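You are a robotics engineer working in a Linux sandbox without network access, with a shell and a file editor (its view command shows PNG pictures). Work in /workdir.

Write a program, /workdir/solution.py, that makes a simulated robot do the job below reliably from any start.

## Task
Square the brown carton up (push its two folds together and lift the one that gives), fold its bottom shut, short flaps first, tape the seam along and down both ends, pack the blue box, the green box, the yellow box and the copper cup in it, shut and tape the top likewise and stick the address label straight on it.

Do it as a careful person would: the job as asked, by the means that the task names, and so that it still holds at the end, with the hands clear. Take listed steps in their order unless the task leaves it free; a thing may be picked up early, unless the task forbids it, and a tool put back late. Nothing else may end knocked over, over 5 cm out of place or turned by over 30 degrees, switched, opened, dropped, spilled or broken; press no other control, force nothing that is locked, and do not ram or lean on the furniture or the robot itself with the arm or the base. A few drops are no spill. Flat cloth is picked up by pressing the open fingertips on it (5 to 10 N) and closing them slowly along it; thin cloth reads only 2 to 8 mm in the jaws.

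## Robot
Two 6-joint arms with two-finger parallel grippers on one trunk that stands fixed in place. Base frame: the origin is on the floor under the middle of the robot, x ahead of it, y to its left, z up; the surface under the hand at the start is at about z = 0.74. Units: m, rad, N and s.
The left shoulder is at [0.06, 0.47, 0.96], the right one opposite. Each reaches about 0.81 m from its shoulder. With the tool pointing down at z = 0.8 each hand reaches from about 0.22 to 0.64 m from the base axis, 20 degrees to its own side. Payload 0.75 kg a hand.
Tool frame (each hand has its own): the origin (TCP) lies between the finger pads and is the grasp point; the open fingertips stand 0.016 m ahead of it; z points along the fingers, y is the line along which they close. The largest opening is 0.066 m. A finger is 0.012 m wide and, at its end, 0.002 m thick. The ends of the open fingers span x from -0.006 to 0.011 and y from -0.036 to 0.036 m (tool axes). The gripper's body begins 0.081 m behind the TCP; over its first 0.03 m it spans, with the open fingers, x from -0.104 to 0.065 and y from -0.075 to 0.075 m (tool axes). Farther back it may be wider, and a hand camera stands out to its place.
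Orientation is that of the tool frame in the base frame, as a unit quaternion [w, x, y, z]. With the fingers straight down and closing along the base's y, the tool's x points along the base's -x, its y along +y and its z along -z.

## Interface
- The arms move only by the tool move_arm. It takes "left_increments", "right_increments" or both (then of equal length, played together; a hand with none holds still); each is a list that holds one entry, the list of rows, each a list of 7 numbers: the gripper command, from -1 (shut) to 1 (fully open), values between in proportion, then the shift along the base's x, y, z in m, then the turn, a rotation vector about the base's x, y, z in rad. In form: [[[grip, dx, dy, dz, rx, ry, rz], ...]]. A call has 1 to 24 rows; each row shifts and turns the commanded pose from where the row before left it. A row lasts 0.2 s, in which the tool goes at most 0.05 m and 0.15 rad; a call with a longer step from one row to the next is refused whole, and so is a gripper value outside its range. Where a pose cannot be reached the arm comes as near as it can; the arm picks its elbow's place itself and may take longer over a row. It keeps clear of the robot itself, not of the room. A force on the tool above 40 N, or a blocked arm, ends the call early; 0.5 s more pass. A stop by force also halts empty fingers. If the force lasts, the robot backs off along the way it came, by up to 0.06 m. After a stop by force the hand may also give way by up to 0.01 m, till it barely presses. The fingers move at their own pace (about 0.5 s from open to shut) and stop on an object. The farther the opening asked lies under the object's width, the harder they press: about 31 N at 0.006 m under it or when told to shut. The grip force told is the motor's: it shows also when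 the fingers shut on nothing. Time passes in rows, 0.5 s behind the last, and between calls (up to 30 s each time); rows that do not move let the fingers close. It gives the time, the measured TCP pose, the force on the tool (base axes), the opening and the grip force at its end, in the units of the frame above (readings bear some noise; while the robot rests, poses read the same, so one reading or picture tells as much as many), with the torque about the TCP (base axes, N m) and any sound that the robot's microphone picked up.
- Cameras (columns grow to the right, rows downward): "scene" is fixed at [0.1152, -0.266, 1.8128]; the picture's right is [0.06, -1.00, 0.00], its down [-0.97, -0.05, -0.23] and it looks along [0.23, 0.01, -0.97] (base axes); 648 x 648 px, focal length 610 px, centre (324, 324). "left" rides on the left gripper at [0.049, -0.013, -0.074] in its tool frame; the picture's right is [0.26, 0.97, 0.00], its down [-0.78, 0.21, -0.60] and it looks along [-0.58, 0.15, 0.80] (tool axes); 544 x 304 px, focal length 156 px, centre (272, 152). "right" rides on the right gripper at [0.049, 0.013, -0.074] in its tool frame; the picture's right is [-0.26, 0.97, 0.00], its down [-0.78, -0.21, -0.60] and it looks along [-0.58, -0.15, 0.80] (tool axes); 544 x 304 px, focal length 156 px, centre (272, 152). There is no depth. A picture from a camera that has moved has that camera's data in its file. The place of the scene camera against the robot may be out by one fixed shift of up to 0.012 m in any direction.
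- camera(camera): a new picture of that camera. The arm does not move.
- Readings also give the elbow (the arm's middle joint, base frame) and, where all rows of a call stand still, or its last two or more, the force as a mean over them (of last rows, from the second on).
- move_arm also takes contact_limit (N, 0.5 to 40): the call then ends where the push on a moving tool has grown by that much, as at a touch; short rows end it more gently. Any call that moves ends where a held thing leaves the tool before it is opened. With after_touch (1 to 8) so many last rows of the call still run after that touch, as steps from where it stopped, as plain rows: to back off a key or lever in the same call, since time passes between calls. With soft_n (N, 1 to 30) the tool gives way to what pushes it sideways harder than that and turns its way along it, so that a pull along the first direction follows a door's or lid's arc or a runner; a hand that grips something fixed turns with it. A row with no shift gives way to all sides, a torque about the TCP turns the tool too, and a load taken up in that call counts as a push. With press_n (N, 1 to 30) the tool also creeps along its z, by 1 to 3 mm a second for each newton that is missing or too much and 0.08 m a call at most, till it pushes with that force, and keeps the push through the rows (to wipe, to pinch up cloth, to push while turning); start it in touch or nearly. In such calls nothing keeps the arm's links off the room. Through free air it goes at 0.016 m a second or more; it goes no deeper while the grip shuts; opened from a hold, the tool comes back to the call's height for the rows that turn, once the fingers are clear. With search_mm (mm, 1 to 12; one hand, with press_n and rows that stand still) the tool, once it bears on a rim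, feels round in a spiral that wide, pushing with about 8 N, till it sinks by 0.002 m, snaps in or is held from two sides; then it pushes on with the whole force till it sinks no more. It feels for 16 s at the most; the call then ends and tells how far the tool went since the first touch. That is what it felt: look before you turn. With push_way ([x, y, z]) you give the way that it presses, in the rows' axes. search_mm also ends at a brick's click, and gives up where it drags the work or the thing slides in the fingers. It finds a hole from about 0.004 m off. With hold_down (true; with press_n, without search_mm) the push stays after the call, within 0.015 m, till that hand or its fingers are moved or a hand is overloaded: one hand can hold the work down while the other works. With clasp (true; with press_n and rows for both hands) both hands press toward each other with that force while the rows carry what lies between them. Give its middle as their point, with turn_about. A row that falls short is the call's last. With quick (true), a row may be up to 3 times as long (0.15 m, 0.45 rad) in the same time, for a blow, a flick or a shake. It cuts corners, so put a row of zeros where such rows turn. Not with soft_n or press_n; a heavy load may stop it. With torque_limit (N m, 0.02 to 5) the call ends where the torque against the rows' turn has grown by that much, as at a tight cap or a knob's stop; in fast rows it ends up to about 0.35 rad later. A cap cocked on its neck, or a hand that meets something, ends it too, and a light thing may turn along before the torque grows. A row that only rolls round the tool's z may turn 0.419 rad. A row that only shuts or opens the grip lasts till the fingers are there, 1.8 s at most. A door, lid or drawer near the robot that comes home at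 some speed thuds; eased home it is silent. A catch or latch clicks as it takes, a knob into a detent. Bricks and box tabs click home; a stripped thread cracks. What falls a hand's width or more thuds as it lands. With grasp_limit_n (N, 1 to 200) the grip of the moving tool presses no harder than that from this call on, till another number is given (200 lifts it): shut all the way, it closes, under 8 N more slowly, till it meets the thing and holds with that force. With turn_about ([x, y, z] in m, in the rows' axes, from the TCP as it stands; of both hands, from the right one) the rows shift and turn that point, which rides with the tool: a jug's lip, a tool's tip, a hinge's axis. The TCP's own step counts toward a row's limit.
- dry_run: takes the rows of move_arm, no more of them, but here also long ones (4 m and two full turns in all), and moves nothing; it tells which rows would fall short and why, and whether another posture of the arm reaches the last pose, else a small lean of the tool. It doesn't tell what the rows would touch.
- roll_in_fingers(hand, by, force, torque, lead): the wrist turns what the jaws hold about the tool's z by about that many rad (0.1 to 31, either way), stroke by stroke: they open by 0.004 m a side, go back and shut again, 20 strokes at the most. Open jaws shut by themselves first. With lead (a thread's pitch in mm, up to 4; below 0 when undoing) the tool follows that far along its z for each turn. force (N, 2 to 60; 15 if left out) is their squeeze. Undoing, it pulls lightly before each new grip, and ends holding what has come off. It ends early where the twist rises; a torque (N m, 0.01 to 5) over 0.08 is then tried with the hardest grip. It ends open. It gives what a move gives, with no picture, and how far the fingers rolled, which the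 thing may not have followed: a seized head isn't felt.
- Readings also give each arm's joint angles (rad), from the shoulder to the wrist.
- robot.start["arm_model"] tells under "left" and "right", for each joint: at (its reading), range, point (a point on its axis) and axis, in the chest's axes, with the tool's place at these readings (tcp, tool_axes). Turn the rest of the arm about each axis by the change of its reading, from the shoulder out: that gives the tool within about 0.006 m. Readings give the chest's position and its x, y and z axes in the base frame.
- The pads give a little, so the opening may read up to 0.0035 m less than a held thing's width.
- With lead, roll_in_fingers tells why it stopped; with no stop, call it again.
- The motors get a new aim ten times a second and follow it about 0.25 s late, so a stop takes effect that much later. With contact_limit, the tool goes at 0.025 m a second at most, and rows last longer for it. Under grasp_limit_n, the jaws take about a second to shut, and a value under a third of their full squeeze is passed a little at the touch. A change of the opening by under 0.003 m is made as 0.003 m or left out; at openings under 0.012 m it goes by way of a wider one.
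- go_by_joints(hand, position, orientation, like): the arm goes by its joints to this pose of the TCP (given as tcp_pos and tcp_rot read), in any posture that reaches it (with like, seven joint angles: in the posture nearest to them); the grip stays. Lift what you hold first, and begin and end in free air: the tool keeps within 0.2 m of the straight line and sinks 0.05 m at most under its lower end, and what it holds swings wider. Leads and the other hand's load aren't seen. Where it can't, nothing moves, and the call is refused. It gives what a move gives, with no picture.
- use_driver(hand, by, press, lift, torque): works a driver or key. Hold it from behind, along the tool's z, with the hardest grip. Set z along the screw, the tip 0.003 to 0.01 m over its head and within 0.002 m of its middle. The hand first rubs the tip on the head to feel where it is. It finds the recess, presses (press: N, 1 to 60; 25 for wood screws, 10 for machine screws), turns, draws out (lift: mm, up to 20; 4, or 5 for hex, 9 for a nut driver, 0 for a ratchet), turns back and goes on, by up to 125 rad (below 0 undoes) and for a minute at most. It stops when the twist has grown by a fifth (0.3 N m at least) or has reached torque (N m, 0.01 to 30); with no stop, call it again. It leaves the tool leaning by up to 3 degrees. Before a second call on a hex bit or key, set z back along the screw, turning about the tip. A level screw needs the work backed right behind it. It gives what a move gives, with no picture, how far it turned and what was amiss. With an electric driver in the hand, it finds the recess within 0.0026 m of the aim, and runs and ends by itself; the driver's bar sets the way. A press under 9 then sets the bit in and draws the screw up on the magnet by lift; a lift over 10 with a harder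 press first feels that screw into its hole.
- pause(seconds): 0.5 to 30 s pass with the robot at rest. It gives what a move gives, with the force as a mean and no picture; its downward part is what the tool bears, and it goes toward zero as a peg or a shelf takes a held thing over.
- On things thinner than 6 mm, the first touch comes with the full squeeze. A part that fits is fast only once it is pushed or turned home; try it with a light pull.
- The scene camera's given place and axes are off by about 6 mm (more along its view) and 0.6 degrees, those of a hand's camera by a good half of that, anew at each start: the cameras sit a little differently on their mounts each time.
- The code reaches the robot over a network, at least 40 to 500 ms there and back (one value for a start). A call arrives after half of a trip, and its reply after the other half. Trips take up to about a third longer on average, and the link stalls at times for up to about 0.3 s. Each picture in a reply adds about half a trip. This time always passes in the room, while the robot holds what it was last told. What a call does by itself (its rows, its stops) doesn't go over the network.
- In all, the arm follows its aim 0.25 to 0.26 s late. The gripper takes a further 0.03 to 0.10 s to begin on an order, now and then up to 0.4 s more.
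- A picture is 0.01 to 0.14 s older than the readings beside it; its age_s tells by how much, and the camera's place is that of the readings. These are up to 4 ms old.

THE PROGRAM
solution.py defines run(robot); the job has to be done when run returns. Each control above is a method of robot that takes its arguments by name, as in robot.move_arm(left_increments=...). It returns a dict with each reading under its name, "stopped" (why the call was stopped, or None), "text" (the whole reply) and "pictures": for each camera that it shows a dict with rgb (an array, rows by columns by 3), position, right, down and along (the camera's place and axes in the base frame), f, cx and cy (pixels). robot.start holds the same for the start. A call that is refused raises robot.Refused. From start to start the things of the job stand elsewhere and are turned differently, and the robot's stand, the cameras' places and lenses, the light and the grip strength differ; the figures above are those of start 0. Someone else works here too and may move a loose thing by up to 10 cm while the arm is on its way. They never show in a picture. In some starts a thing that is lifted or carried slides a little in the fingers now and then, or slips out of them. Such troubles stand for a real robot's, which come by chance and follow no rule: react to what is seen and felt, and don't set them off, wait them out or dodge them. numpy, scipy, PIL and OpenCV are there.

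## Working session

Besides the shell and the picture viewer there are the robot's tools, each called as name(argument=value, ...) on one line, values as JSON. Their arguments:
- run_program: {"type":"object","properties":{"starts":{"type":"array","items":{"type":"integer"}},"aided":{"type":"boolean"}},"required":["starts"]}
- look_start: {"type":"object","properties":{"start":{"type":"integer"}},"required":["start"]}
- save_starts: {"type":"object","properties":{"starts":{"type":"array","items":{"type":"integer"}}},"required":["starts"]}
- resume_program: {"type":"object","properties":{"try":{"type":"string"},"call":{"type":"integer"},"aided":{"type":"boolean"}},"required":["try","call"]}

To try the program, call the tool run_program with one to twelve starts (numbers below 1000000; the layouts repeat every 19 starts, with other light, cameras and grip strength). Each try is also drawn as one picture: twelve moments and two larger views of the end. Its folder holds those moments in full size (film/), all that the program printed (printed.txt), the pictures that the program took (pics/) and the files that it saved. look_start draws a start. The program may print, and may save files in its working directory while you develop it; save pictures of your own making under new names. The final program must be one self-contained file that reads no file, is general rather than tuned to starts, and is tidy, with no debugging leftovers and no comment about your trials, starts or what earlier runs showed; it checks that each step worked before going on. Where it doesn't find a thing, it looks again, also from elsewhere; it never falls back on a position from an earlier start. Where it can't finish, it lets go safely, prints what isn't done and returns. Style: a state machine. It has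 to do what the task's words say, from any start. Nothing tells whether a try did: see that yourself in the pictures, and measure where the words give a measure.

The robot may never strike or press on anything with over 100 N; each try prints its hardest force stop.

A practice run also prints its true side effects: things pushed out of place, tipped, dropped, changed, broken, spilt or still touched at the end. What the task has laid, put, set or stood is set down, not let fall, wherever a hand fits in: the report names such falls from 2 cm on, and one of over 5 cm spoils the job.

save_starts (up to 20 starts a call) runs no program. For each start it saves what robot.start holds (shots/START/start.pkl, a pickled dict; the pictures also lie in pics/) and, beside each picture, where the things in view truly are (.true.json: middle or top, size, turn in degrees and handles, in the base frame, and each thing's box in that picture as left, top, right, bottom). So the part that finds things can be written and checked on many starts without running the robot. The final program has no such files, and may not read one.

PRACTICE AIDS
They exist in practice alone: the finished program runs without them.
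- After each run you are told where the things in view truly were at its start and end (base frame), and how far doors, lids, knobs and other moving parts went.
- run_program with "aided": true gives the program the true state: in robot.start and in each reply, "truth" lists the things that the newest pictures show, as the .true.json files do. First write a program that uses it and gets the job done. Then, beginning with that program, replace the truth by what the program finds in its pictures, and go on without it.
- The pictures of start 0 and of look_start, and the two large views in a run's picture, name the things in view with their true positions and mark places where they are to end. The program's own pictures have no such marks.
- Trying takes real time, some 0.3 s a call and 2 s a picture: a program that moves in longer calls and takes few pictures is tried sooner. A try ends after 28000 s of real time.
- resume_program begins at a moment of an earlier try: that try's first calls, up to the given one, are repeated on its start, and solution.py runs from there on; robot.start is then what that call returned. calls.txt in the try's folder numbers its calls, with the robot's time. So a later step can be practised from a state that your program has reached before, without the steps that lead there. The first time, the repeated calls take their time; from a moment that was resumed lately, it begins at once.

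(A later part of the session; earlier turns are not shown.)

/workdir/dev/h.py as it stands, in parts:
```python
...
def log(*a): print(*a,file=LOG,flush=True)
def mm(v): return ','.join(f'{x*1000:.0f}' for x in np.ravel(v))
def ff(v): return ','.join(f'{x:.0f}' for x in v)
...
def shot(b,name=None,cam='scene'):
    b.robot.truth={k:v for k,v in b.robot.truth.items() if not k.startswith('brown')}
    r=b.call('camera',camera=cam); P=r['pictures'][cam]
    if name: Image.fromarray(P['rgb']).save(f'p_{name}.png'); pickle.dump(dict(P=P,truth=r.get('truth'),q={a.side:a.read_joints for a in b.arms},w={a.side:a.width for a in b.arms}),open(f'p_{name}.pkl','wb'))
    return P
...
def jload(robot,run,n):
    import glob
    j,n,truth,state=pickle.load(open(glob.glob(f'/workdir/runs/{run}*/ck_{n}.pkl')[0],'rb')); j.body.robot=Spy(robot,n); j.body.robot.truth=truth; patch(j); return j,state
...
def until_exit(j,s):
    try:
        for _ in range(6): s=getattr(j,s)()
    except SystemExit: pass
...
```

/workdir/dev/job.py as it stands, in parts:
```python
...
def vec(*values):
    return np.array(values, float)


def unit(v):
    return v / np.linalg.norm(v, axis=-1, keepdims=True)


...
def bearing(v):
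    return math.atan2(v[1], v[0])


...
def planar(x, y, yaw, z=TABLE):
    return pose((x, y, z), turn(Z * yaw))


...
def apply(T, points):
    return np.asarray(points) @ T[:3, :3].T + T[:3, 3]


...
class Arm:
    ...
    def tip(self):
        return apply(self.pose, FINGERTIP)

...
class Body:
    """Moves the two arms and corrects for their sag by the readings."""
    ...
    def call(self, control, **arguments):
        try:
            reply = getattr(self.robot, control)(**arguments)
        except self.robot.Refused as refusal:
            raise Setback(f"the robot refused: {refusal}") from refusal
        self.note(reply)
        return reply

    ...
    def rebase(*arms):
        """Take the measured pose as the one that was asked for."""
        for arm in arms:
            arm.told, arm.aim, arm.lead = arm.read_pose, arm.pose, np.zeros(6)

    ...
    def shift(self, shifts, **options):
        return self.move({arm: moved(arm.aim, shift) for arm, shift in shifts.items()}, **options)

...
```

```bash
cd /workdir && tools/sm 8
```

```text
== 145_start77
survey:0 square:95 fold_short:235 fold_long:316 fetch_gun:404 tape:418 
  SETBACK 462 the tape has parted ['tape', 'up_the_wall', 'twist_on', 'rips']
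  ! 465 move_arm  ['right hand out of reach, approached as far as the arm can: row 3 (row 3: the arm is stretched; short by 0.008 m and 0.0 rad)']
  ! 470 move_arm  ['right hand out of reach, approached as far as the arm can: row 1 (row 1: the arm is stretched; short by 0.007 m and 0.0 rad)']
  ! 471 move_arm  ['right hand out of reach, approached as far as the arm can: row 1 (row 1: the arm is stretched; short by 0.015 m and 0.0 rad)']
return_gun:471 check_tape:491 fold_long:495 fetch_gun:510 tape:526 return_gun:630 check_tape:648 pack:666 
  refused 730 go_by_joints it found no way there; nothing moved
  SETBACK 766 the carton has slipped between the hands ['pack', 'bring', 'lay_on_side', 'g', 'led', 'clasp_and_lead']
pack:774 fold_short:1112 fold_long:1176 fetch_gun:1268 tape:1284 return_gun:1390 check_tape:1408 label:1428 press_label:1478 finish:1568 
1572 END done cart(3,1;-0) labe(5,1;1) tape(16,-13;-7) leaf(8,-1;-1)
real 1606 s
== 145_start80
survey:0 square:98 
  SETBACK 135 the blue box is not where it was ['square', 'store_one', '<genexpr>', 'transfer', 'g', 'take', 'look_closely']
square:141 
  ! 308 move_arm stopped in row 4 (left hand): the force on the tool passed its limit at 40 N (the readings []
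  SETBACK 308 a move was stopped ['square', 'g', 'raise_walls', 'go']
square:317 
    318 ['heard: thud']
fold_short:381 fold_long:454 fetch_gun:549 tape:562 return_gun:691 check_tape:709 pack:729 
  SETBACK 824 the carton has slipped between the hands ['pack', 'bring', 'lay_on_side', 'g', 'led', 'clasp_and_lead']
pack:832 
  refused 840 go_by_joints it found no way there; nothing moved
  refused 840 go_by_joints it found no way there; nothing moved
  ! 841 move_arm  ["left hand out of reach, approached as far as the arm can: row 23 (row 23: the arm would meet the robot's body; short by 0.015 m and 0.052 rad)"]
  SETBACK 841 a move was stopped ['pack', 'bring', 'lay_on_side', 'g', 'led', 'clasp_and_lead', 'reach', 'travel', 'go']
pack:847 fold_short:1225 fold_long:1291 fetch_gun:1383 tape:1396 return_gun:1505 check_tape:1523 label:1543 press_label:1592 finish:1686 
1690 END done cart(-6,2;-0) labe(-5,3;-0) tape(-3,2;1) leaf(3,0;-3)
real 1662 s
== 145_start82
survey:0 square:88 
  SETBACK 214 the folds do not give ['square', 'g', 'raise_walls', 'crack_open']
square:223 
  SETBACK 279 the folds do not give ['square', 'g', 'raise_walls', 'crack_open']
square:288 fold_short:380 fold_long:455 fetch_gun:546 tape:559 return_gun:662 check_tape:678 pack:698 
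  SETBACK 747 the carton has slipped between the hands ['pack', 'bring', 'lay_on_side', 'g', 'led', 'clasp_and_lead']
pack:756 
  SETBACK 796 the carton has slipped between the hands ['pack', 'bring', 'lay_on_side', 'g', 'led', 'clasp_and_lead']
pack:804 
  SETBACK 848 the carton has slipped between the hands ['pack', 'bring', 'lay_on_side', 'g', 'led', 'clasp_and_lead']
849 END pack cart(22,-15;8) labe(-0,2;1) tape(4,0;2) blue(1,2;1) gree(-2,1;0) yell(-1,0;1) copp(-0,1;-63) leaf(7,0;-2)
real 1125 s
== 145_start83
survey:0 square:98 
  ! 129 move_arm stopped in row 1 (right hand): the held thing left the tool; the commanded pose is now the []
  SETBACK 129 a move was stopped ['square', 'store_one', '<genexpr>', 'transfer', 'g', 'take', 'go']
square:135 
  ! 269 move_arm stopped in row 2 (left hand): the force on the tool passed its limit at 40 N (the readings []
  SETBACK 269 a move was stopped ['square', 'g', 'raise_walls', 'go']
square:278 
  ! 370 move_arm stopped in row 3 (left hand): the force on the tool passed its limit at 40 N (the readings []
  SETBACK 370 a move was stopped ['square', 'g', 'raise_walls', 'go']
  ! 375 move_arm stopped in row 1 (left hand): the force on the tool passed its limit at 40 N (the readings []
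square:379 
  ! 532 move_arm stopped in row 3 (left hand): the force on the tool passed its limit at 40 N (the readings []
  SETBACK 532 a move was stopped ['square', 'g', 'raise_walls', 'go']
square:541 
  ! 727 move_arm stopped in row 3 (left hand): the force on the tool passed its limit at 40 N (the readings []
  SETBACK 727 a move was stopped ['square', 'g', 'raise_walls', 'go']
728 END square cart(-8,8;-1) labe(1,-4;0) tape(8,-17;-2) blue(3,-3;1) gree(3,-4;-0) yell(2,-2;-0) copp(2,-3;30) leaf(1,-7;0)
real 1177 s
== 145_start84
survey:0 square:96 fold_short:275 fold_long:355 fetch_gun:449 tape:462 return_gun:591 check_tape:607 pack:625 fold_short:1026 fold_long:1095 fetch_gun:1188 tape:1201 return_gun:1306 check_tape:1322 label:1342 press_label:1392 finish:1484 
1488 END done cart(-5,-3;-0) labe(-0,-4;-1) tape(-5,-5;0) leaf(-1,-11;-3)
real 1387 s
== 145_start85
survey:0 square:93 
  SETBACK 279 the carton cannot be drawn to its place ['square']
square:282 
  SETBACK 283 the carton cannot be drawn to its place ['square']
square:286 
  SETBACK 287 the carton cannot be drawn to its place ['square']
square:290 
  SETBACK 291 the carton cannot be drawn to its place ['square']
square:294 
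  SETBACK 295 the carton cannot be drawn to its place ['square']
296 END square labe(2,-1;0) tape(18,-18;1) blue(4,-1;-0) gree(4,0;0) yell(3,-1;0) copp(4,0;-16) leaf(6,-7;-2)
real 463 s
== 145_start87
survey:0 square:89 
  ! 331 move_arm stopped in row 1 (left hand): the force on the tool passed its limit at 40 N (the readings []
  SETBACK 331 a move was stopped ['square', 'g', 'raise_walls', 'go']
square:340 
    341 ['heard: thud']
  ! 518 move_arm stopped in row 1 (left hand): the force on the tool passed its limit at 40 N (the readings []
  SETBACK 518 a move was stopped ['square', 'g', 'raise_walls', 'go']
  ! 522 move_arm stopped in row 4 (left hand): the force on the tool passed its limit at 40 N (the readings []
square:526 
  ! 570 move_arm stopped in row 2 (left hand): the force on the tool passed its limit at 40 N (the readings []
  SETBACK 570 a move was stopped ['square', 'g', 'raise_walls', 'go']
square:579 
  ! 675 move_arm stopped in row 1 (left hand): the force on the tool passed its limit at 40 N (the readings []
  SETBACK 675 a move was stopped ['square', 'g', 'raise_walls', 'go']
  ! 679 move_arm stopped in row 4 (left hand): the force on the tool passed its limit at 40 N (the readings []
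square:683 fold_short:868 fold_long:941 fetch_gun:1033 tape:1047 return_gun:1150 check_tape:1167 pack:1189 
  SETBACK 1258 the carton has slipped between the hands ['pack', 'bring', 'lay_on_side', 'g', 'led', 'clasp_and_lead']
1259 END pack cart(32,-35;19) labe(3,8;1) tape(10,8;1) blue(5,10;1) gree(4,8;0) yell(2,10;0) copp(3,6;90) leaf(12,10;1)
real 1488 s
== 145_start92
survey:0 square:88 
  SETBACK 97 the copper cup is not where it was ['square', 'store_one', '<genexpr>', 'transfer', 'g', 'take', 'look_closely']
square:103 fold_short:363 fold_long:442 fetch_gun:540 tape:557 return_gun:665 check_tape:685 pack:706 
  refused 719 go_by_joints it found no way there; nothing moved
pack:780 
  ! 965 move_arm stopped in row 4 (right hand): the held thing left the tool; the commanded pose is now the []
  SETBACK 965 a move was stopped ['pack', 'pack', 'pack', 'g', 'take', 'go']
pack:971 fold_short:1181 
  ! 1249 move_arm stopped in row 3 (right hand): the arm was blocked (hand on something outside); the comman []
fold_long:1255 fetch_gun:1353 tape:1370 return_gun:1470 check_tape:1491 label:1516 press_label:1568 finish:1661 
1666 END done cart(-2,-1;-1) labe(3,-0;0) tape(-2,-3;1) leaf(3,-5;-1)
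real 1603 s
```

```bash
cd /workdir && grep -h "clasp " runs/145_*/log.txt | grep -v SETBACK | grep -v '>' | cut -c1-260; grep -c . runs/145_*/log.txt; cat src/60_turning.py
```

```text
    clasp 7:26/8 3:22/7 1:23/8 1:24/8 1:23/8 [18,9,12] 1:21/7 1:22/8 [26,17,21] 1:23/8 4:18/8 [35,25,30] 1:23/8 1:21/8 [44,32,39]
    clasp 7:21/8 4:27/8 2:22/8 1:25/8 1:26/8 [17,1,0]
    clasp 6:15/6 1:18/6 2:22/6 1:28/6 1:26/6 [17,20,17] 1:25/6 1:22/7 [25,30,26] 1:22/7 1:20/7 [34,38,34] 3:22/7 1:22/7 [42,43,42] 2:21/7 1:17/7 [54,52,54] 1:21/7 1:21/8 1:20/7 1:20/8 1:22/7 1:23/8 3:21/8 1:28/8
    clasp 4:20/7 1:19/7 1:19/7 1:24/7 1:25/7 [17,22,0] 1:25/6 3:23/5 [25,23,0] 4:19/5 7:18/6 [34,21,0]
    clasp 6:17/7 2:18/7 1:18/7 1:17/7 1:17/7 [17,3,0]
    clasp 3:20/6 1:21/7 1:18/7 1:18/7 1:17/6 [17,15,0] 4:18/6 1:15/6 [25,20,0] 1:17/6 1:16/6 [34,21,1]
    clasp 7:16/6 3:17/6 1:22/6 1:29/6 1:26/6 [17,13,13] 1:27/6 1:27/6 [26,21,21] 1:27/7 1:27/7 [34,30,30] 4:22/7 1:22/7 [43,38,39] 2:14/7 2:16/7 [55,50,51] 1:18/7 1:18/7 1:17/7 1:20/7 1:24/6 1:22/7 1:22/7 1:26/7
    clasp 7:22/8 2:20/8 1:20/8 1:27/8 1:25/8 [17,9,0] 1:25/6 1:25/7 [25,1,0]
    clasp 7:19/8 2:30/8 1:24/8 1:25/8 1:25/8 [17,16,17] 1:25/8 1:24/8 [25,26,25] 4:24/9 1:23/9 [33,33,34] 1:21/9 1:22/8 [42,44,43] 7:21/8 2:17/8 [54,58,55] 5:22/8 2:16/8 1:18/8 1:14/8 1:18/7 1:27/8 1:27/8 1:24/8
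runs/145_start77/log.txt:180
runs/145_start80/log.txt:191
runs/145_start82/log.txt:88
runs/145_start83/log.txt:78
runs/145_start84/log.txt:165
runs/145_start85/log.txt:39
runs/145_start87/log.txt:133
runs/145_start92/log.txt:176
# ---------------------------------------------------------------- moving and turning the carton

CLASP_OPENING, CLASP_FORCE = 0.04, 8
PINCH_OPENING = 0.05


def tilt_of(T):
    return math.acos(np.clip(T[2, 2], -1, 1))


def carton_path(carton, goal, held, hop, late=0.0):
    """Poses of the carton, led by its point held, to the goal. If it is to rest on another face there, the edge
    between the two faces is drawn to its last place while that point rises over it; then it rolls over this edge.
    The share late of the drawing is left for the roll."""
    start = carton.T
    down, new_down = -start[2, :3], -goal[2, :3]
    rolls = abs(down @ new_down) < 0.5
    edge, axis, peak = held, X, 0.0
    if rolls:
        points = corners(carton.shape())
        edge, axis = sum(d * (points @ d).max() for d in (down, new_down)), goal[:3, :3] @ np.cross(new_down, down)
        peak = math.atan2((edge - held) @ new_down, (edge - held) @ down)
    first, last, yaw = apply(start, edge), apply(goal, edge), wrap(bearing(start[:3, 0]) - bearing(goal[:3, 0]))

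    def rolled(angle):
        return swung(goal, last, axis * (angle - math.pi / 2)) if rolls else goal

    path = [start]
    for part in np.linspace(0, 1, 2 + int(max(peak / 0.18, abs(yaw) / 0.25, np.linalg.norm(last - first) / 0.04))):
        to_go = 1 - part ** (2 if rolls else 1)
        path.append(moved(swung(rolled(peak * part), last, Z * yaw * to_go), flat(first - last) * (late + (1 - late) * to_go) + Z * hop))
    if rolls:
        path += [moved(rolled(peak + (math.pi / 2 - peak) * part), flat(first - last) * late * (1 - part) + Z * (hop + (0.003 - hop) * part))
                 for part in (0.25, 0.5, 0.75, 1)]
    return np.array(path + [goal])


def clear_path(carton, path, solids):
    """Least distance between the carton, all along the path, and the solids."""
    return solids.gap([box for T in path[1:] for box in placed(T, carton.shape())])


def flap_grips(arm, carton, flap):
    """Tool poses in the carton's frame that pinch the edge of the long flap with this frame, and their costs."""
    own, grips, costs = Solids(carton.shape()), [], []
    for slant, place, flip in itertools.product(rad(np.arange(-60, 61, 15)), (-0.07, -0.035, 0, 0.035, 0.07), (1, -1)):
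        grips.append(flap @ pose((place, 0, FLAP - 0.01), axes(-Z * math.cos(slant) + X * math.sin(slant), y=flip * Y)))
        costs.append(0.15 * abs(slant) + 3 * abs(place))
    free = arm.hand_gap(np.array(grips), own, PINCH_OPENING) > 0.008
    return np.array(grips)[free], np.array(costs)[free]


def plan_pinch(arm, carton, goal, solids, sides=(1, -1)):
    """How one hand takes a long flap and leads the carton to the goal, and the carton's path; None if it cannot.
    To be stood up, it is taken by its upper flap, which bends outwards under the load."""
    lying, end, plans = carton.way in (ON_FRONT, ON_BACK), carton.upper_end, []
    for side in [int(np.sign(carton.T[2, 1]))] if lying else sides:
        path = carton_path(carton, goal, LONG_HINGE * vec(0, side, end), 0.01 if lying else 0.002)
        if clear_path(carton, path, solids) > 0.004:
            flap = carton.flap(True, end, side) @ pose(R=turn(X * end * rad(-12) * lying))
            grips, costs = flap_grips(arm, carton, flap)
            away = pose(flap[:3, 2] * 0.04)
            choice = arm.choose(np.concatenate([[path[0] @ away], path, [goal @ away]])[None] @ grips[:, None], costs, solids, PINCH_OPENING)
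            plans += [(choice, path)] if choice else []
    return max(plans, key=lambda plan: plan[0].score, default=None)


def pinch_and_lead(bench, arm, choice, goal):
    body = bench.body
    body.reach(arm, choice, PINCH_OPENING, bench.solids())
    bench.confirm(bench.carton)
    body.go({arm: choice.poses[1]}, pace=0.012, fix=2, within=0.0015)
    body.grip(arm, 0)
    if arm.width < 0.0008:
        raise Setback("the flap is not between the fingers")
    bench.carton.last_move = (bench.carton.T, goal)
    for T in choice.poses[2:-1]:
        body.go({arm: T}, pace=0.015, fix=1, within=0.002)
    bench.carton.T = goal
    body.grip(arm, PINCH_OPENING)
    body.go({arm: choice.poses[-1]}, fix=1, within=0.005)


def true_up(bench):
    """Shear the standing tube back to square by one of its long walls; the other stays put on the table."""
    carton, solids = bench.carton, bench.solids(bench.carton)
    skew = X * INNER_WIDTH * math.cos(carton.angle)
    for arm, side in itertools.product(bench.body.arms[::-1], (-1, 1)):
        plan = plan_pinch(arm, carton, carton.T @ pose(-side * skew), solids, [side])
        if plan:
            pinch_and_lead(bench, arm, plan[0], carton.T @ pose(skew * (side < 0)))
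            carton.angle = SQUARE
            return
    raise Setback("the carton stands askew")


def plan_clasp(arm, carton, path, held, solids):
    """How the fingertips of one hand press on an end wall, at the height of the point held, all along the carton's path."""
    own, paths, costs = Solids(carton.shape()), [], []
    wall = carton.wall(False, np.sign(carton.T[1, 0] * arm.shoulder[1]))
    out = wall[:3, 1]
    for slant, round_, flip in itertools.product(rad([10, 20, 30, 40]), rad(np.arange(0, 360, 15)), (1, -1)):
        across = turn(out * round_) @ Z
        R = axes(-out * math.cos(slant) + across * math.sin(slant), y=flip * np.cross(out, across))
        grip = pose(apply(wall, Y * CARD / 2) + held - R @ vec(0.011 if R[:, 0] @ out < 0 else -0.006, 0, 0.016), R)
        if arm.hand_gap(grip, own, CLASP_OPENING) > 0.006:
            apart = moved(grip, out * 0.025)
            paths.append(np.concatenate([[path[0] @ apart], path @ grip, [path[-1] @ apart]]))
            costs.append(0.6 * slant)
    return arm.choose(paths, np.array(costs), solids, CLASP_OPENING)


def clasp_and_lead(bench, plan, path):
    body, carton = bench.body, bench.carton

    def hands(i, gap):
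        axis = unit((plan[body.left].poses[i] - plan[body.right].poses[i])[:3, 3])
        return {arm: moved(choice.poses[i], -arm.sign * gap * axis) for arm, choice in plan.items()}

    for arm, choice in plan.items():
        body.reach(arm, choice, CLASP_OPENING, bench.solids())
    bench.confirm(carton)
    body.go(hands(1, 0.012), fix=1)
    body.go(hands(1, 0.003), pace=0.005, fix=1, within=0.0015)
    carton.last_move = (path[0], path[-1])
    try:
        body.play({arm: np.tile(arm.aim, (8, 1, 1)) for arm in plan}, press_n=CLASP_FORCE, clasp=True)
        body.clasp(hands(2, 0), CLASP_FORCE, 0.0025)
        for i, T in enumerate(path[2:], 3):
            for half in (0, 1):
                body.clasp({arm: between(*choice.poses[i - 1:i + 1], 2)[half] for arm, choice in plan.items()}, CLASP_FORCE, 0.005)
            if rad(15) < tilt_of(T) < rad(60) and tilt_of(bench.seen_near(T)) < tilt_of(T) - rad(12):
                raise Setback("the carton has slipped between the hands")
        carton.T = path[-1]
    finally:
        body.rebase(*plan)
        apart = body.left.tip - body.right.tip
        body.shift({arm: arm.sign * (apart / 2 - unit(apart) * (HALF_LENGTH + 0.04)) for arm in plan}, pace=0.005)
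    body.go(hands(-1, 0.005), pace=0.01, fix=2, within=0.004)


def swept(carton, path, plan):
    """The boxes that the carton and the arms take up on their way."""
    return ([box for T in path for box in placed(T, carton.shape())]
            + [box for arm, choice in plan.items() for q in choice.joints for box in arm.boxes(q)])


def lay_on_side(bench):
    """Roll the carton, between both hands, from its legs onto a long wall, with its open end towards the robot."""
    body, carton, solids = bench.body, bench.carton, bench.solids(bench.carton, *bench.items)
    now, goals, best = bearing(carton.T[:3, 0]), [], (0, None)
    for x, y, yaw in itertools.product(np.arange(0.33, 0.5, 0.02), np.arange(-0.26, -0.11, 0.03), rad([-45, -55, -65, -75, -88])):
        both = [resting(x, y, now + wrap(yaw - now, math.pi), way) for way in (ON_FRONT, ON_BACK)]
        goals.append(max(both, key=lambda T: T[0, 2]))
    goals.sort(key=lambda T: np.linalg.norm(T[:2, 3] - carton.T[:2, 3]) + 0.1 * abs(wrap(bearing(T[:3, 0]) - now)))
    for late, goal in itertools.product((0, 0.3, 0.55), goals):
        if best[0] > (0.3 if late else 0.6):
            break
        held = goal[2, :3] * 0.035
        path, lying = carton_path(carton, goal, held, 0.006, late), carton.as_if(goal)
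        room = clear_path(carton, path, solids)
        fallen_back = min(apply(T, -Z * BOTTOM_UP[1])[0] for T in path if tilt_of(T) < rad(36))
        if room < 0.004 or fallen_back < bench.near_edge + 0.03 or corners(lying.boxes())[:, 0].min() < bench.near_edge - 0.03:
            continue
        plan = {body.left: plan_clasp(body.left, carton, path, held, solids)}
        if least_score(plan.values()) > best[0]:
            plan[body.right] = plan_clasp(body.right, carton, path, held, solids)
        score = min(least_score(plan.values()), room / 0.02)
        if score > best[0] and any(plan_pinch(body.right, lying, T, solids) for T in standing_near(lying, UPRIGHT)):
            best = (score, (path, plan))
    if best[1] is None:
        raise Setback("there is no room to turn the carton over")
    path, plan = best[1]
    if not clear_one(bench, swept(carton, path, plan)):
        clasp_and_lead(bench, plan, path)


def standing_near(carton, way):
    """Poses near by in which the lying carton could be stood up."""
    x, y = carton.T[:2, 3]
    return [resting(x + dx, y + dy, bearing(carton.T[:3, 0]) + spin, way)
            for dx, dy, spin in itertools.product((-0.03, 0, -0.06, 0.03, 0.06), (0, -0.04, 0.04), rad([0, 20, -20])) if x + dx > 0.33]


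def best_places(bench, way, yaws, worth):
    """Poses in which the carton could rest that way with its seam at the yaws (degrees), and their worth.
    The best come first: those that are near and amid other good ones."""
    carton, solids = bench.carton, bench.solids(bench.carton, *bench.items)
    now = bearing(carton.T[:3, 0])
    spans = np.arange(max(0.32, bench.near_edge + 0.08), 0.5, 0.02), np.arange(-0.3, -0.05, 0.02), rad(yaws)
    poses = [resting(x, y, now + wrap(yaw - now, math.pi), way) for x, y, yaw in itertools.product(*spans)]
    scores = np.array([max(worth(carton.as_if(T), solids), 0) if solids.gap(placed(T, carton.shape())) > 0.012 else 0 for T in poses])
    around = uniform_filter(scores.reshape([len(span) for span in spans]), 3, mode=("constant", "constant", "nearest")).ravel()
    rank = np.minimum(scores, around) - np.array([np.linalg.norm(T[:2, 3] - carton.T[:2, 3]) for T in poses]) / 2
    return [(scores[i], poses[i]) for i in np.argsort(-rank) if scores[i] > 0]


def bring(bench, way, yaws, worth):
    """True if the carton rests that way where worth(carton, solids) is good enough; if not, take a step towards that."""
    body, carton, solids = bench.body, bench.carton, bench.solids(bench.carton, *bench.items)
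    present = worth(carton, solids) if carton.way == way else -np.inf
    if present > 0.45:
        return True
    if {carton.way, way} == {BOTTOM_UP, UPRIGHT}:
        lay_on_side(bench)
        return False
    anywhere = [(0, T) for T in standing_near(carton, way) if carton.way != way]
    for score, goal in best_places(bench, way, yaws, worth) + anywhere:
        if present > max(score - 0.2, 0):
            return True
        if carton.shut:
            if slide(bench, body.right, carton, goal):
                return False
            continue
        for arm in (body.right, body.left):
            plan = plan_pinch(arm, carton, goal, solids)
            if plan and plan[0].score > 0.3:
                choice, path = plan
                if not clear_one(bench, swept(carton, path, {arm: choice})):
                    pinch_and_lead(bench, arm, choice, goal)
                return False
    raise Setback("the carton cannot be brought to a place to work at")
```

```bash
cd /workdir && cat src/30_body.py
```

```text
# ---------------------------------------------------------------- motion

# An arm that pushes harder than this is not corrected any further that way.
HARD_PUSH = 24


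class Setback(Exception):
    """A step did not go as planned; the state machine looks again and retries."""


class Body:
    """Moves the two arms and corrects for their sag by the readings."""

    def __init__(self, robot):
        self.robot = robot
        self.left, self.right = Arm("left"), Arm("right")
        self.arms = (self.left, self.right)
        self.heard = []
        self.note(robot.start)
        self.rebase(*self.arms)

    def note(self, reply):
        for arm in self.arms:
            if arm.side + "_tcp_pos" not in reply:
                continue
            w, x, y, z = reply[arm.side + "_tcp_rot"]
            arm.read_pose = pose(reply[arm.side + "_tcp_pos"], Rotation.from_quat([x, y, z, w]).as_matrix())
            arm.read_joints = np.delete(np.array(reply[arm.side + "_joint angles"], float), 2)
            arm.width = reply[arm.side + "_grip_width"]
            arm.force = np.array(reply[arm.side + "_wrist_force"])
            arm.moment = np.array(reply[arm.side + "_moment"])
        for line in reply.get("text", "").splitlines():
            if line.startswith("heard"):
                self.heard += re.findall(r"\w+", line)[1:]

    def call(self, control, **arguments):
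        try:
            reply = getattr(self.robot, control)(**arguments)
        except self.robot.Refused as refusal:
            raise Setback(f"the robot refused: {refusal}") from refusal
        self.note(reply)
        return reply

    def other(self, arm):
        return self.right if arm is self.left else self.left

    @staticmethod
    def rebase(*arms):
        """Take the measured pose as the one that was asked for."""
        for arm in arms:
            arm.told, arm.aim, arm.lead = arm.read_pose, arm.pose, np.zeros(6)

    @staticmethod
    def row(arm, shift=np.zeros(3), spin=np.zeros(3)):
        return [float(value) for value in (2 * arm.opening / FULL_OPENING - 1, *shift, *spin)]

    def play(self, tracks, **options):
        """Lead the arms through equally many poses each. False if the robot ended it early."""
        rows = {}
        for arm, poses in tracks.items():
            told = arm.as_read(poses)
            told[:, :3, 3] += arm.lead[:3]
            told[:, :3, :3] = turn(arm.lead[3:]) @ told[:, :3, :3]
            before = np.concatenate([[arm.told], told[:-1]])
            rows[arm] = np.hstack([told[:, :3, 3] - before[:, :3, 3],
                                   turn_of(told[:, :3, :3] @ np.swapaxes(before[:, :3, :3], 1, 2))])
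            arm.told, arm.aim = told[-1], poses[-1]
        parts = np.ceil(np.max([np.maximum(np.linalg.norm(r[:, :3], axis=1) / 0.048, np.linalg.norm(r[:, 3:], axis=1) / 0.145)
                                for r in rows.values()], 0) + 1e-9).astype(int)
        rows = {arm: np.repeat(r / parts[:, None], parts, 0) for arm, r in rows.items()}
        for first in range(0, parts.sum(), 24):
            reply = self.call("move_arm", **options, **{
                arm.side + "_increments": [[self.row(arm, r[:3], r[3:]) for r in all_rows[first:first + 24]]]
                for arm, all_rows in rows.items()})
            if reply["stopped"] or "out of reach" in reply["text"]:
                self.rebase(*tracks)
                return False
        return True

    def move(self, goals, pace=0.02, spin=0.1, fix=0, within=0.001, loose=None, **options):
        """Move arms together through their waypoints, then correct them up to fix times, but not along loose."""
        paths = {arm: [arm.aim] + (list(goal) if isinstance(goal, list) else [goal]) for arm, goal in goals.items()}
        legs = range(len(next(iter(paths.values()))) - 1)
        counts = [max(steps(path[i], path[i + 1], pace, spin) for path in paths.values()) for i in legs]
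        tracks = {arm: np.concatenate([between(path[i], path[i + 1], counts[i]) for i in legs])
                  for arm, path in paths.items()}
        if not self.play(tracks, **options):
            return False
        for _ in range(fix):
            off = []
            for arm in goals:
                shift, angle = arm.aim[:3, 3] - arm.pose[:3, 3], turn_of(arm.aim[:3, :3] @ arm.pose[:3, :3].T)
                if loose is not None:
                    shift -= loose * (shift @ loose)
                if np.linalg.norm(arm.force) > HARD_PUSH:
                    shift -= unit(arm.force) * min(shift @ unit(arm.force), 0)
                if np.linalg.norm(shift) > within or np.linalg.norm(angle) > 0.02:
                    arm.lead = arm.lead + np.r_[shift, angle * (np.linalg.norm(angle) > 0.012)]
                    arm.lead[:3] *= min(1, 0.045 / np.linalg.norm(arm.lead[:3]).clip(1e-9))
                    off.append(arm)
            if off and not self.play({arm: arm.aim[None] for arm in off}):
                return False
        return True

    def go(self, goals, **options):
        """A move that has to run to its end."""
        if not self.move(goals, **options):
            raise Setback("a move was stopped")

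    def shift(self, shifts, **options):
        return self.move({arm: moved(arm.aim, shift) for arm, shift in shifts.items()}, **options)

    def grip(self, arm, opening, **options):
        arm.opening = opening
        self.play({arm: np.tile(arm.aim, (3, 1, 1))}, **options)

    def press(self, arm, way, force, goals=(), wait=4, pace=0.003, **options):
        """Push along way with a steady force, for wait rows at rest and then on, across way, through the goals."""
        goals = [moved(goal, way * ((arm.aim - goal)[:3, 3] @ way)) for goal in goals]
        poses = np.concatenate([np.tile(arm.aim, (wait, 1, 1)), densify([arm.aim, *goals], pace, 0.04)[1:]])
        done = self.play({arm: poses}, press_n=force, push_way=[float(value) for value in way], **options)
        self.rebase(arm)
        return done

    def clasp(self, goals, force, within):
        """Lead what both hands hold between them. The robot keeps up the squeeze; each call makes good what the last has missed."""
        axis = unit((goals[self.left] - goals[self.right])[:3, 3])
        for attempt in range(7):
            self.rebase(*self.arms)
            nearer = sum(arm.sign * (arm.aim - goal)[:3, 3] @ axis for arm, goal in goals.items()) / 2
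            if nearer > 0.009:
                raise Setback("there is nothing between the hands")
            aims = {arm: moved(goal, arm.sign * nearer * axis) for arm, goal in goals.items()}
            miss = max(np.linalg.norm((aims[arm] - arm.aim)[:3, 3]) for arm in goals)
            if attempt and (miss < within or max(np.linalg.norm(np.cross(arm.force, axis)) for arm in goals) > HARD_PUSH):
                break
            self.go(aims, pace=0.003, spin=0.025, press_n=force, clasp=True)
        if miss > 0.012:
            raise Setback("the hands are held back")

    def back_off(self, arm):
        """Draw the hand up and out of whatever it has met."""
        self.rebase(arm)
        self.shift({arm: Z * 0.02 - arm.aim[:3, 2] * 0.005}, pace=0.01)
        self.shift({arm: Z * 0.06 - flat(arm.aim[:3, 2]) * 0.02}, fix=1, within=0.005)

    def reach(self, arm, choice, opening, solids):
        """Go through free air to the first pose of a chosen path."""
        self.grip(arm, opening)
        self.travel(arm, choice.joints[0], solids)
        self.go({arm: choice.poses[0]}, fix=1, within=0.003)

    def travel(self, arm, goal, solids, gently=False):
        """Go through free air to the joint angles goal. Gently, the wrist has to stay bent the same way."""
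        route = arm.route(goal, solids + self.other(arm).boxes())
        if route is None:
            raise Setback(f"no free way for the {arm.side} arm")
        for a, b in zip([arm.joints] + route, route):
            if not gently:
                tool = arm.forward(np.linspace(a, b, 9))[:, :3, 3]
                bow = np.linalg.norm(tool - np.linspace(tool[0], tool[-1], 9), axis=1).max()
                went = [self.go_by_joints(arm, q) for q in np.linspace(a, b, 2 + int(math.sqrt(bow / 0.02)))[1:]]
                if went[-1]:
                    continue
                a = arm.joints
            if a[4] * b[4] < 0:
                raise Setback(f"the {arm.side} arm cannot bend its wrist over")
            self.go({arm: list(arm.forward(np.linspace(a, b, 2 + int(np.abs(b - a).max() / 0.07))[1:]))}, pace=0.03)

    def go_by_joints(self, arm, q):
        """False if the robot refuses."""
        read = q - arm.offsets
        T = arm.reading(read)
        try:
            reply = self.call("go_by_joints", hand=arm.side, position=T[:3, 3].tolist(),
                              orientation=np.roll(Rotation.from_matrix(T[:3, :3]).as_quat(), 1).tolist(),
                              like=np.insert(read, 2, 0).tolist())
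        except Setback:
            return False
        arm.told, arm.aim, arm.lead = T, arm.forward(q), np.zeros(6)
        if reply["stopped"]:
            self.rebase(arm)
            raise Setback(f"the {arm.side} arm was stopped on its way")
        return True
```

```bash
cd /workdir && grep -n "  clasp " runs/145_*/log.txt | cut -c1-40; for s in 82 87; do grep -n -B4 -A3 "  clasp " runs/145_start$s/log.txt | grep -v "  clasp " | cut -c1-200; done; ls runs/145_start82
```

```text
runs/145_start77/log.txt:87:    clasp 7:
runs/145_start80/log.txt:90:    clasp 7:
runs/145_start80/log.txt:103:    clasp 6
runs/145_start82/log.txt:74:    clasp 4:
runs/145_start82/log.txt:79:    clasp 6:
runs/145_start82/log.txt:84:    clasp 3:
runs/145_start84/log.txt:73:    clasp 7:
runs/145_start87/log.txt:129:    clasp 7
runs/145_start92/log.txt:78:    clasp 7:
70-   tape 1 right ###################.......
71-698 pack
72-    699 seen C(357,-180) y-41 r0 a87/88 s90,90,0,0 l90,90,6,8 [kb90 fb90 lb90 rb90] err cart(2,-1;0)
73-  > 699 clasp_and_lead
75-  SETBACK 747 the carton has slipped between the hands ['pack', 'bring', 'lay_on_side', 'g', 'led', 'clasp_and_lead']
76-756 pack
77-    763 seen C(338,-179) y-61 r0 a87/87 s90,90,0,0 l90,90,6,8 [kb90 fb90 lb90 rb90] err cart(2,-0;0)
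78-  > 763 clasp_and_lead
80-  SETBACK 796 the carton has slipped between the hands ['pack', 'bring', 'lay_on_side', 'g', 'led', 'clasp_and_lead']
81-804 pack
82-    811 seen C(342,-177) y-60 r0 a87/87 s90,90,0,0 l90,90,6,8 [kb90 fb90 lb90 rb90] err cart(2,-0;1)
83-  > 811 clasp_and_lead
85-  SETBACK 848 the carton has slipped between the hands ['pack', 'bring', 'lay_on_side', 'g', 'led', 'clasp_and_lead']
86-849 END pack cart(22,-15;8) labe(-0,2;1) tape(4,0;2) blue(1,2;1) gree(-2,1;0) yell(-1,0;1) copp(-0,1;-63) leaf(7,0;-2)
87-850  address(400,306,815)y-93t0 blue(508,161,756)y-2t0 copper(222,193,761)y-90t0 green(558,277,754)y-180t0 yellow(293,278,752)y-1t0
125-  > 1190 take left blue box
126-1215 pack
127-    1220 seen C(362,-204) y-40 r0 a89/89 s90,90,0,0 l90,90,2,2 [kb90 fb90 lb90 rb90] err cart(8,6;1)
128-  > 1220 clasp_and_lead
130-  SETBACK 1258 the carton has slipped between the hands ['pack', 'bring', 'lay_on_side', 'g', 'led', 'clasp_and_lead']
131-1259 END pack cart(32,-35;19) labe(3,8;1) tape(10,8;1) blue(5,10;1) gree(4,8;0) yell(2,10;0) copp(3,6;90) leaf(12,10;1)
132-1260  address(443,242,815)y-108t0 blue(527,52,756)y-61t0 copper(240,160,761)y-77t0 green(312,284,754)y156t0 yellow(530,340,752)y150t0
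calls.txt
ck_0.pkl
ck_115.pkl
ck_144.pkl
ck_163.pkl
ck_223.pkl
ck_288.pkl
ck_376.pkl
ck_380.pkl
ck_415.pkl
ck_455.pkl
ck_486.pkl
ck_546.pkl
ck_559.pkl
ck_662.pkl
ck_678.pkl
ck_698.pkl
ck_756.pkl
ck_804.pkl
ck_849.pkl
ck_88.pkl
ck_sb214.pkl
ck_sb279.pkl
ck_sb747.pkl
ck_sb796.pkl
ck_sb848.pkl
film
film.png
log.txt
p_end.pkl
p_end.png
p_sb214.pkl
p_sb214.png
p_sb279.pkl
p_sb279.png
p_sb747.pkl
p_sb747.png
p_sb796.pkl
p_sb796.png
p_sb848.pkl
p_sb848.png
p_sv214.png
p_sv279.png
p_sv747.png
p_sv796.png
p_sv848.png
p_tab0.png
p_tab1.png
pics
printed.txt
solution.py
```

```bash
cd /workdir && cat >> dev/h.py <<'E'
def clasp_fine(j,pics=()):
    """after each call of a clasp: both tips (along, across, up) in the true carton's frame, forces, the carton's rise and tilt"""
    b=j.body; w=j.bench; lead=J.clasp_and_lead; pl=Body.play; k=[0]
    def true_T():
        Tt=b.robot.truth; P={n:vec(*Tt[n]['centre']) for n in Tt if n.startswith('brown') and 'centre' in Tt[n]}
        return P
    def led(bench,plan,path):
        F=np.linalg.inv(planar(*path[0][:2,3],bearing(path[0][:3,0]),path[0][2,3])); c0={}
        log('held',*[f"{a.side[0]} z{ff(100*F[:3,:3]@plan[a].poses[1][:3,2])} y{ff(100*F[:3,:3]@plan[a].poses[1][:3,1])}" for a in b.arms])
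        def play(s,tracks,**o):
            r=pl(s,tracks,**o)
            if o.get('clasp'):
                P=true_T(); c0.update({n:p for n,p in P.items() if n not in c0}); d=lambda n:mm(F[:3,:3]@(P[n]-c0[n])) if n in P else '-'
                log(k[0],s.robot.n,*[f"{a.side[0]}({mm(apply(F,a.tip))}) F{ff(F[:3,:3]@a.force)}" for a in b.arms],'| f',d('brown carton'),'l',d('brown carton left wall'),'r',d('brown carton right wall'),'t',s.robot.truth['brown carton']['tilt'])
                if k[0] in pics: shot(b,f'k{k[0]}'); shot(b,f'r{k[0]}','right'); shot(b,f'l{k[0]}','left')
                k[0]+=1
            return r
        Body.play=play
        try: lead(bench,plan,path); log('OK')
        except Setback as e: log('SETBACK',e)
        raise SystemExit
    J.clasp_and_lead=led
E
cat > solution.py <<'E'
import sys; sys.path.insert(0,'/workdir/dev')
from h import *
def run(robot):
    j,s=jload(robot,'145_start82',698); clasp_fine(j,(7,)); until_exit(j,s)
E
```

```text
(no output)
```

resume_program(try="145_start82", call=698, aided=true)

```text
start 82: the program ran to its end; ended at 1215 s after 45 calls; force stops 0; side effects: none; picture: runs/146_start82/film.png
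truly, at the start (base frame, m): blue box middle [0.508, 0.161, 0.756], turned -2.0 degrees; brown carton inside top [0.359, -0.08, 0.818], turned -85.0 degrees; green box middle [0.279, 0.096, 0.754], turned -139.0 degrees; yellow box middle [0.394, 0.172, 0.752], turned 152.0 degrees; copper cup middle [0.222, 0.193, 0.761], turned -90.0 degrees; address label middle [0.4, 0.306, 0.815], turned -93.0 degrees; brown carton back wall middle [0.416, -0.225, 0.751], turned to 178.0 degrees (shut 90.0, open 0.0); brown carton left wall middle [0.401, -0.041, 0.748], turned to 2.0 degrees (shut 90.0, open 0.0); brown carton front bottom flap middle [0.315, -0.084, 0.742], turned to 0.0 degrees (shut 90.0, open 0.0); brown carton back bottom flap middle [0.328, -0.233, 0.751], turned to 0.0 degrees (shut 90.0, open 0.0); brown carton left bottom flap middle [0.316, -0.048, 0.748], turned to 0.0 degrees (shut 90.0, open 0.0); brown carton front top flap middle [0.492, -0.069, 0.742], turned to 0.0 degrees (shut 90.0, open 0.0); brown carton back top flap middle [0.505, -0.218, 0.751], turned to 0.0 degrees (shut 90.0, open 0.0); brown carton left top flap middle [0.486, -0.034, 0.748], turned to 0.0 degrees (shut 90.0, open 0.0); label feeder middle [0.426, 0.305, 0.777], turned -93.0 degrees; red tape gun middle [0.375, -0.423, 0.769], turned 1.0 degrees
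truly, at the end (base frame, m): brown carton middle [0.291, -0.208, 0.866], turned -56.0 degrees; blue box middle [0.508, 0.161, 0.756], turned -2.0 degrees; brown carton inside top [0.354, -0.165, 0.911], turned -56.0 degrees; green box middle [0.558, 0.277, 0.754], turned -180.0 degrees; yellow box middle [0.293, 0.278, 0.752], turned -1.0 degrees; copper cup middle [0.222, 0.193, 0.761], turned -90.0 degrees; address label middle [0.4, 0.306, 0.815], turned -93.0 degrees; brown carton right wall middle [0.419, -0.26, 0.866], turned to 87.4 degrees (shut 90.0, open 0.0); brown carton left wall middle [0.293, -0.075, 0.866], turned to 87.4 degrees (shut 90.0, open 0.0); brown carton right bottom flap middle [0.399, -0.228, 0.913], turned to 89.8 degrees (shut 90.0, open 0.0); brown carton left bottom flap middle [0.313, -0.107, 0.913], turned to 89.8 degrees (shut 90.0, open 0.0); brown carton right top flap middle [0.419, -0.26, 0.782], turned to -0.0 degrees (shut 90.0, open 0.0); brown carton left top flap middle [0.293, -0.075, 0.782], turned to 0.0 degrees (shut 90.0, open 0.0); brown carton front bottom flap middle [0.322, -0.186, 0.917], turned to 90.1 degrees (shut 90.0, open 0.0); brown carton back bottom flap middle [0.39, -0.149, 0.917], turned to 90.1 degrees (shut 90.0, open 0.0); brown carton back wall middle [0.421, -0.127, 0.866], turned to 92.6 degrees (shut 90.0, open 0.0)
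truly, parts that move: brown carton back wall turns from 90 (shut) to 0 (open) degrees: 178 at the start, 45 to 178 on the way, 92.6 at the end; brown carton left wall turns from 90 (shut) to 0 (open) degrees: 2 at the start, 2 to 135 on the way, 87.4 at the end; brown carton front bottom flap turns from 90 (shut) to 0 (open) degrees: 0 at the start, -2 to 90.3 on the way, 90.1 at the end; brown carton back bottom flap turns from 90 (shut) to 0 (open) degrees: 0 at the start, -6.8 to 90.3 on the way, 90.1 at the end; brown carton left bottom flap turns from 90 (shut) to 0 (open) degrees: 0 at the start, 0 to 151.5 on the way, 89.8 at the end; brown carton front top flap turns from 90 (shut) to 0 (open) degrees: 0 at the start, -1.6 to 9.7 on the way, 0.3 at the end; brown carton back top flap turns from 90 (shut) to 0 (open) degrees: 0 at the start, -1.6 to 6.6 on the way, 1.9 at the end; brown carton left top flap turns from 90 (shut) to 0 (open) degrees: 0 at the start, 0 to 0 on the way, 0 at the end
```

```bash
cd /workdir && cat runs/146*/log.txt
```

```text
held l z86,-17,-48 y4,96,-26 r z-85,47,-25 y2,50,87
0 720 l(-113,-43,-13) F-15,4,2 r(122,-29,-2) F14,4,-6 | f 0,0,0 l 0,0,0 r 0,0,0 t 90
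1 721 l(-113,-42,-13) F-11,-1,-0 r(122,-30,1) F12,-1,-6 | f -0,-1,2 l -1,-1,1 r -1,-1,2 t 91
2 722 l(-113,-41,-14) F-4,-7,-7 r(121,-30,3) F14,-1,-5 | f -2,-1,4 l -2,-1,2 r -1,-1,3 t 91
3 723 l(-113,-40,-6) F-6,-8,-6 r(121,-30,4) F16,-3,-5 | f -1,-1,6 l -2,-1,3 r -1,-1,4 t 92
4 724 l(-114,-38,-1) F-6,-9,-6 r(120,-30,6) F14,-5,-2 | f -2,-1,8 l -2,-2,5 r -1,0,5 t 92
5 725 l(-113,-37,0) F-9,-7,-5 r(120,-29,6) F13,-4,1 | f -1,-1,8 l -2,-1,6 r -2,1,6 t 91
6 726 l(-113,-37,1) F-14,-5,-3 r(121,-29,6) F20,-3,2 | f -1,1,7 l -1,0,5 r -1,2,6 t 91
7 727 l(-113,-37,1) F-10,-6,-4 r(121,-28,3) F16,-3,2 | f -1,1,6 l -2,-1,4 r -1,2,3 t 92
8 731 l(-115,-28,1) F-8,-10,-6 r(119,-26,2) F17,-4,-0 | f -3,4,9 l -3,4,7 r -3,3,2 t 93
9 732 l(-115,-28,7) F-8,-8,-7 r(119,-23,5) F23,2,-5 | f -2,6,11 l -3,7,8 r -2,6,5 t 94
10 733 l(-115,-27,7) F-7,-8,-7 r(119,-23,6) F16,-2,-5 | f -2,6,11 l -3,7,7 r -2,6,6 t 93
11 734 l(-115,-21,15) F-8,-9,-6 r(119,-16,18) F18,-1,-5 | f -3,2,0 l -3,2,0 r -3,2,-1 t 90
12 735 l(-117,-12,20) F-7,-7,-7 r(117,-15,25) F25,5,-5 | f -7,-1,0 l -5,3,0 r -5,-3,-1 t 90
13 736 l(-121,-5,27) F-5,-6,-6 r(113,-15,28) F23,4,-3 | f -14,-2,0 l -10,5,1 r -10,-8,-2 t 90
14 738 l(-123,0,33) F-7,-5,-5 r(110,-19,31) F25,4,-3 | f -20,5,3 l -10,18,8 r -12,-10,-2 t 90
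15 739 l(-122,11,35) F-4,-3,-4 r(106,-23,37) F22,1,-4 | f -28,13,-1 l -6,37,0 r -13,-19,-2 t 90
16 740 l(-123,9,36) F-13,4,-4 r(106,-23,36) F23,1,-4 | f -30,11,-1 l -6,37,0 r -14,-21,-2 t 90
17 741 l(-124,6,37) F-16,7,-3 r(106,-23,37) F21,1,-3 | f -30,11,-1 l -7,37,0 r -14,-21,-2 t 90
SETBACK the carton has slipped between the hands
```

```bash
cd /workdir && cat > solution.py <<'E'
import sys; sys.path.insert(0,'/workdir/dev')
from h import *
def run(robot):
    j,s=jload(robot,'145_start82',698); b=j.body; cl=Body.clasp; n=[0]
    def rep(tag):
        c=b.robot.truth['brown carton']; ax=unit(b.left.tip-b.right.tip)
        log(tag,b.robot.n,'z',mm([b.left.tip[2],b.right.tip[2]]),'F',ff([a.force@ax*a.sign for a in b.arms]),'gap',mm([np.linalg.norm(b.left.tip-b.right.tip)]),'c',mm(c['centre']),c['tilt'])
    def clasp(s,goals,*a):
        cl(s,goals,*a); rep('clasp'); n[0]+=1
        if n[0]==4:
            shot(b,'k'); shot(b,'r','right'); shot(b,'l','left')
            ax=unit(b.left.tip-b.right.tip); b.rebase(*b.arms)
            for k in range(2):
                b.shift({a:-a.sign*ax*0.006 for a in b.arms},pace=0.003); rep('in')
                b.shift({a:Z*0.012 for a in b.arms},pace=0.003); rep('up')
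            b.call('pause',seconds=10); b.shift({a:Z*0.012 for a in b.arms},pace=0.003); rep('up')
            b.shift({a:-Z*0.03 for a in b.arms},pace=0.003); rep('down')
            b.shift({a:Z*0.03 for a in b.arms},pace=0.003); rep('up')
            raise SystemExit
    Body.clasp=clasp; until_exit(j,s)
E
```

```text
(no output)
```

resume_program(try="145_start82", call=698, aided=true)

```text
start 82: the program ran to its end; ended at 1230 s after 46 calls; force stops 0; side effects: none; picture: runs/147_start82/film.png
truly, at the start (base frame, m): blue box middle [0.508, 0.161, 0.756], turned -2.0 degrees; brown carton inside top [0.359, -0.08, 0.818], turned -85.0 degrees; green box middle [0.279, 0.096, 0.754], turned -139.0 degrees; yellow box middle [0.394, 0.172, 0.752], turned 152.0 degrees; copper cup middle [0.222, 0.193, 0.761], turned -90.0 degrees; address label middle [0.4, 0.306, 0.815], turned -93.0 degrees; brown carton back wall middle [0.416, -0.225, 0.751], turned to 178.0 degrees (shut 90.0, open 0.0); brown carton left wall middle [0.401, -0.041, 0.748], turned to 2.0 degrees (shut 90.0, open 0.0); brown carton front bottom flap middle [0.315, -0.084, 0.742], turned to 0.0 degrees (shut 90.0, open 0.0); brown carton back bottom flap middle [0.328, -0.233, 0.751], turned to 0.0 degrees (shut 90.0, open 0.0); brown carton left bottom flap middle [0.316, -0.048, 0.748], turned to 0.0 degrees (shut 90.0, open 0.0); brown carton front top flap middle [0.492, -0.069, 0.742], turned to 0.0 degrees (shut 90.0, open 0.0); brown carton back top flap middle [0.505, -0.218, 0.751], turned to 0.0 degrees (shut 90.0, open 0.0); brown carton left top flap middle [0.486, -0.034, 0.748], turned to 0.0 degrees (shut 90.0, open 0.0); label feeder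 middle [0.426, 0.305, 0.777], turned -93.0 degrees; red tape gun middle [0.375, -0.423, 0.769], turned 1.0 degrees
truly, at the end (base frame, m): brown carton middle [0.294, -0.212, 0.866], turned -54.0 degrees; blue box middle [0.508, 0.161, 0.756], turned -2.0 degrees; brown carton inside top [0.356, -0.167, 0.911], turned -54.0 degrees; green box middle [0.558, 0.277, 0.754], turned -180.0 degrees; yellow box middle [0.293, 0.278, 0.752], turned -1.0 degrees; copper cup middle [0.222, 0.193, 0.761], turned -90.0 degrees; address label middle [0.4, 0.306, 0.815], turned -93.0 degrees; brown carton right wall middle [0.424, -0.26, 0.866], turned to 87.4 degrees (shut 90.0, open 0.0); brown carton right bottom flap middle [0.403, -0.228, 0.913], turned to 89.8 degrees (shut 90.0, open 0.0); brown carton left bottom flap middle [0.313, -0.111, 0.913], turned to 89.8 degrees (shut 90.0, open 0.0); brown carton left wall middle [0.292, -0.079, 0.866], turned to 87.4 degrees (shut 90.0, open 0.0); brown carton front bottom flap middle [0.325, -0.189, 0.917], turned to 90.1 degrees (shut 90.0, open 0.0); brown carton right top flap middle [0.424, -0.26, 0.782], turned to -0.0 degrees (shut 90.0, open 0.0); brown carton back bottom flap middle [0.391, -0.149, 0.917], turned to 90.0 degrees (shut 90.0, open 0.0); brown carton left top flap middle [0.292, -0.079, 0.782], turned to 0.0 degrees (shut 90.0, open 0.0); brown carton back wall middle [0.422, -0.127, 0.866], turned to 92.6 degrees (shut 90.0, open 0.0)
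truly, parts that move: brown carton back wall turns from 90 (shut) to 0 (open) degrees: 178 at the start, 92.5 to 178 on the way, 92.6 at the end; brown carton left wall turns from 90 (shut) to 0 (open) degrees: 2 at the start, 2 to 87.5 on the way, 87.4 at the end; brown carton front bottom flap turns from 90 (shut) to 0 (open) degrees: 0 at the start, 0 to 90.2 on the way, 90.1 at the end; brown carton back bottom flap turns from 90 (shut) to 0 (open) degrees: 0 at the start, 0 to 90.3 on the way, 90 at the end; brown carton left bottom flap turns from 90 (shut) to 0 (open) degrees: 0 at the start, 0 to 90 on the way, 89.8 at the end; brown carton front top flap turns from 90 (shut) to 0 (open) degrees: 0 at the start, 0 to 0.3 on the way, 0.3 at the end; brown carton back top flap turns from 90 (shut) to 0 (open) degrees: 0 at the start, 0 to 0 on the way, 0 at the end; brown carton left top flap turns from 90 (shut) to 0 (open) degrees: 0 at the start, 0 to 0 on the way, 0 at the end
```

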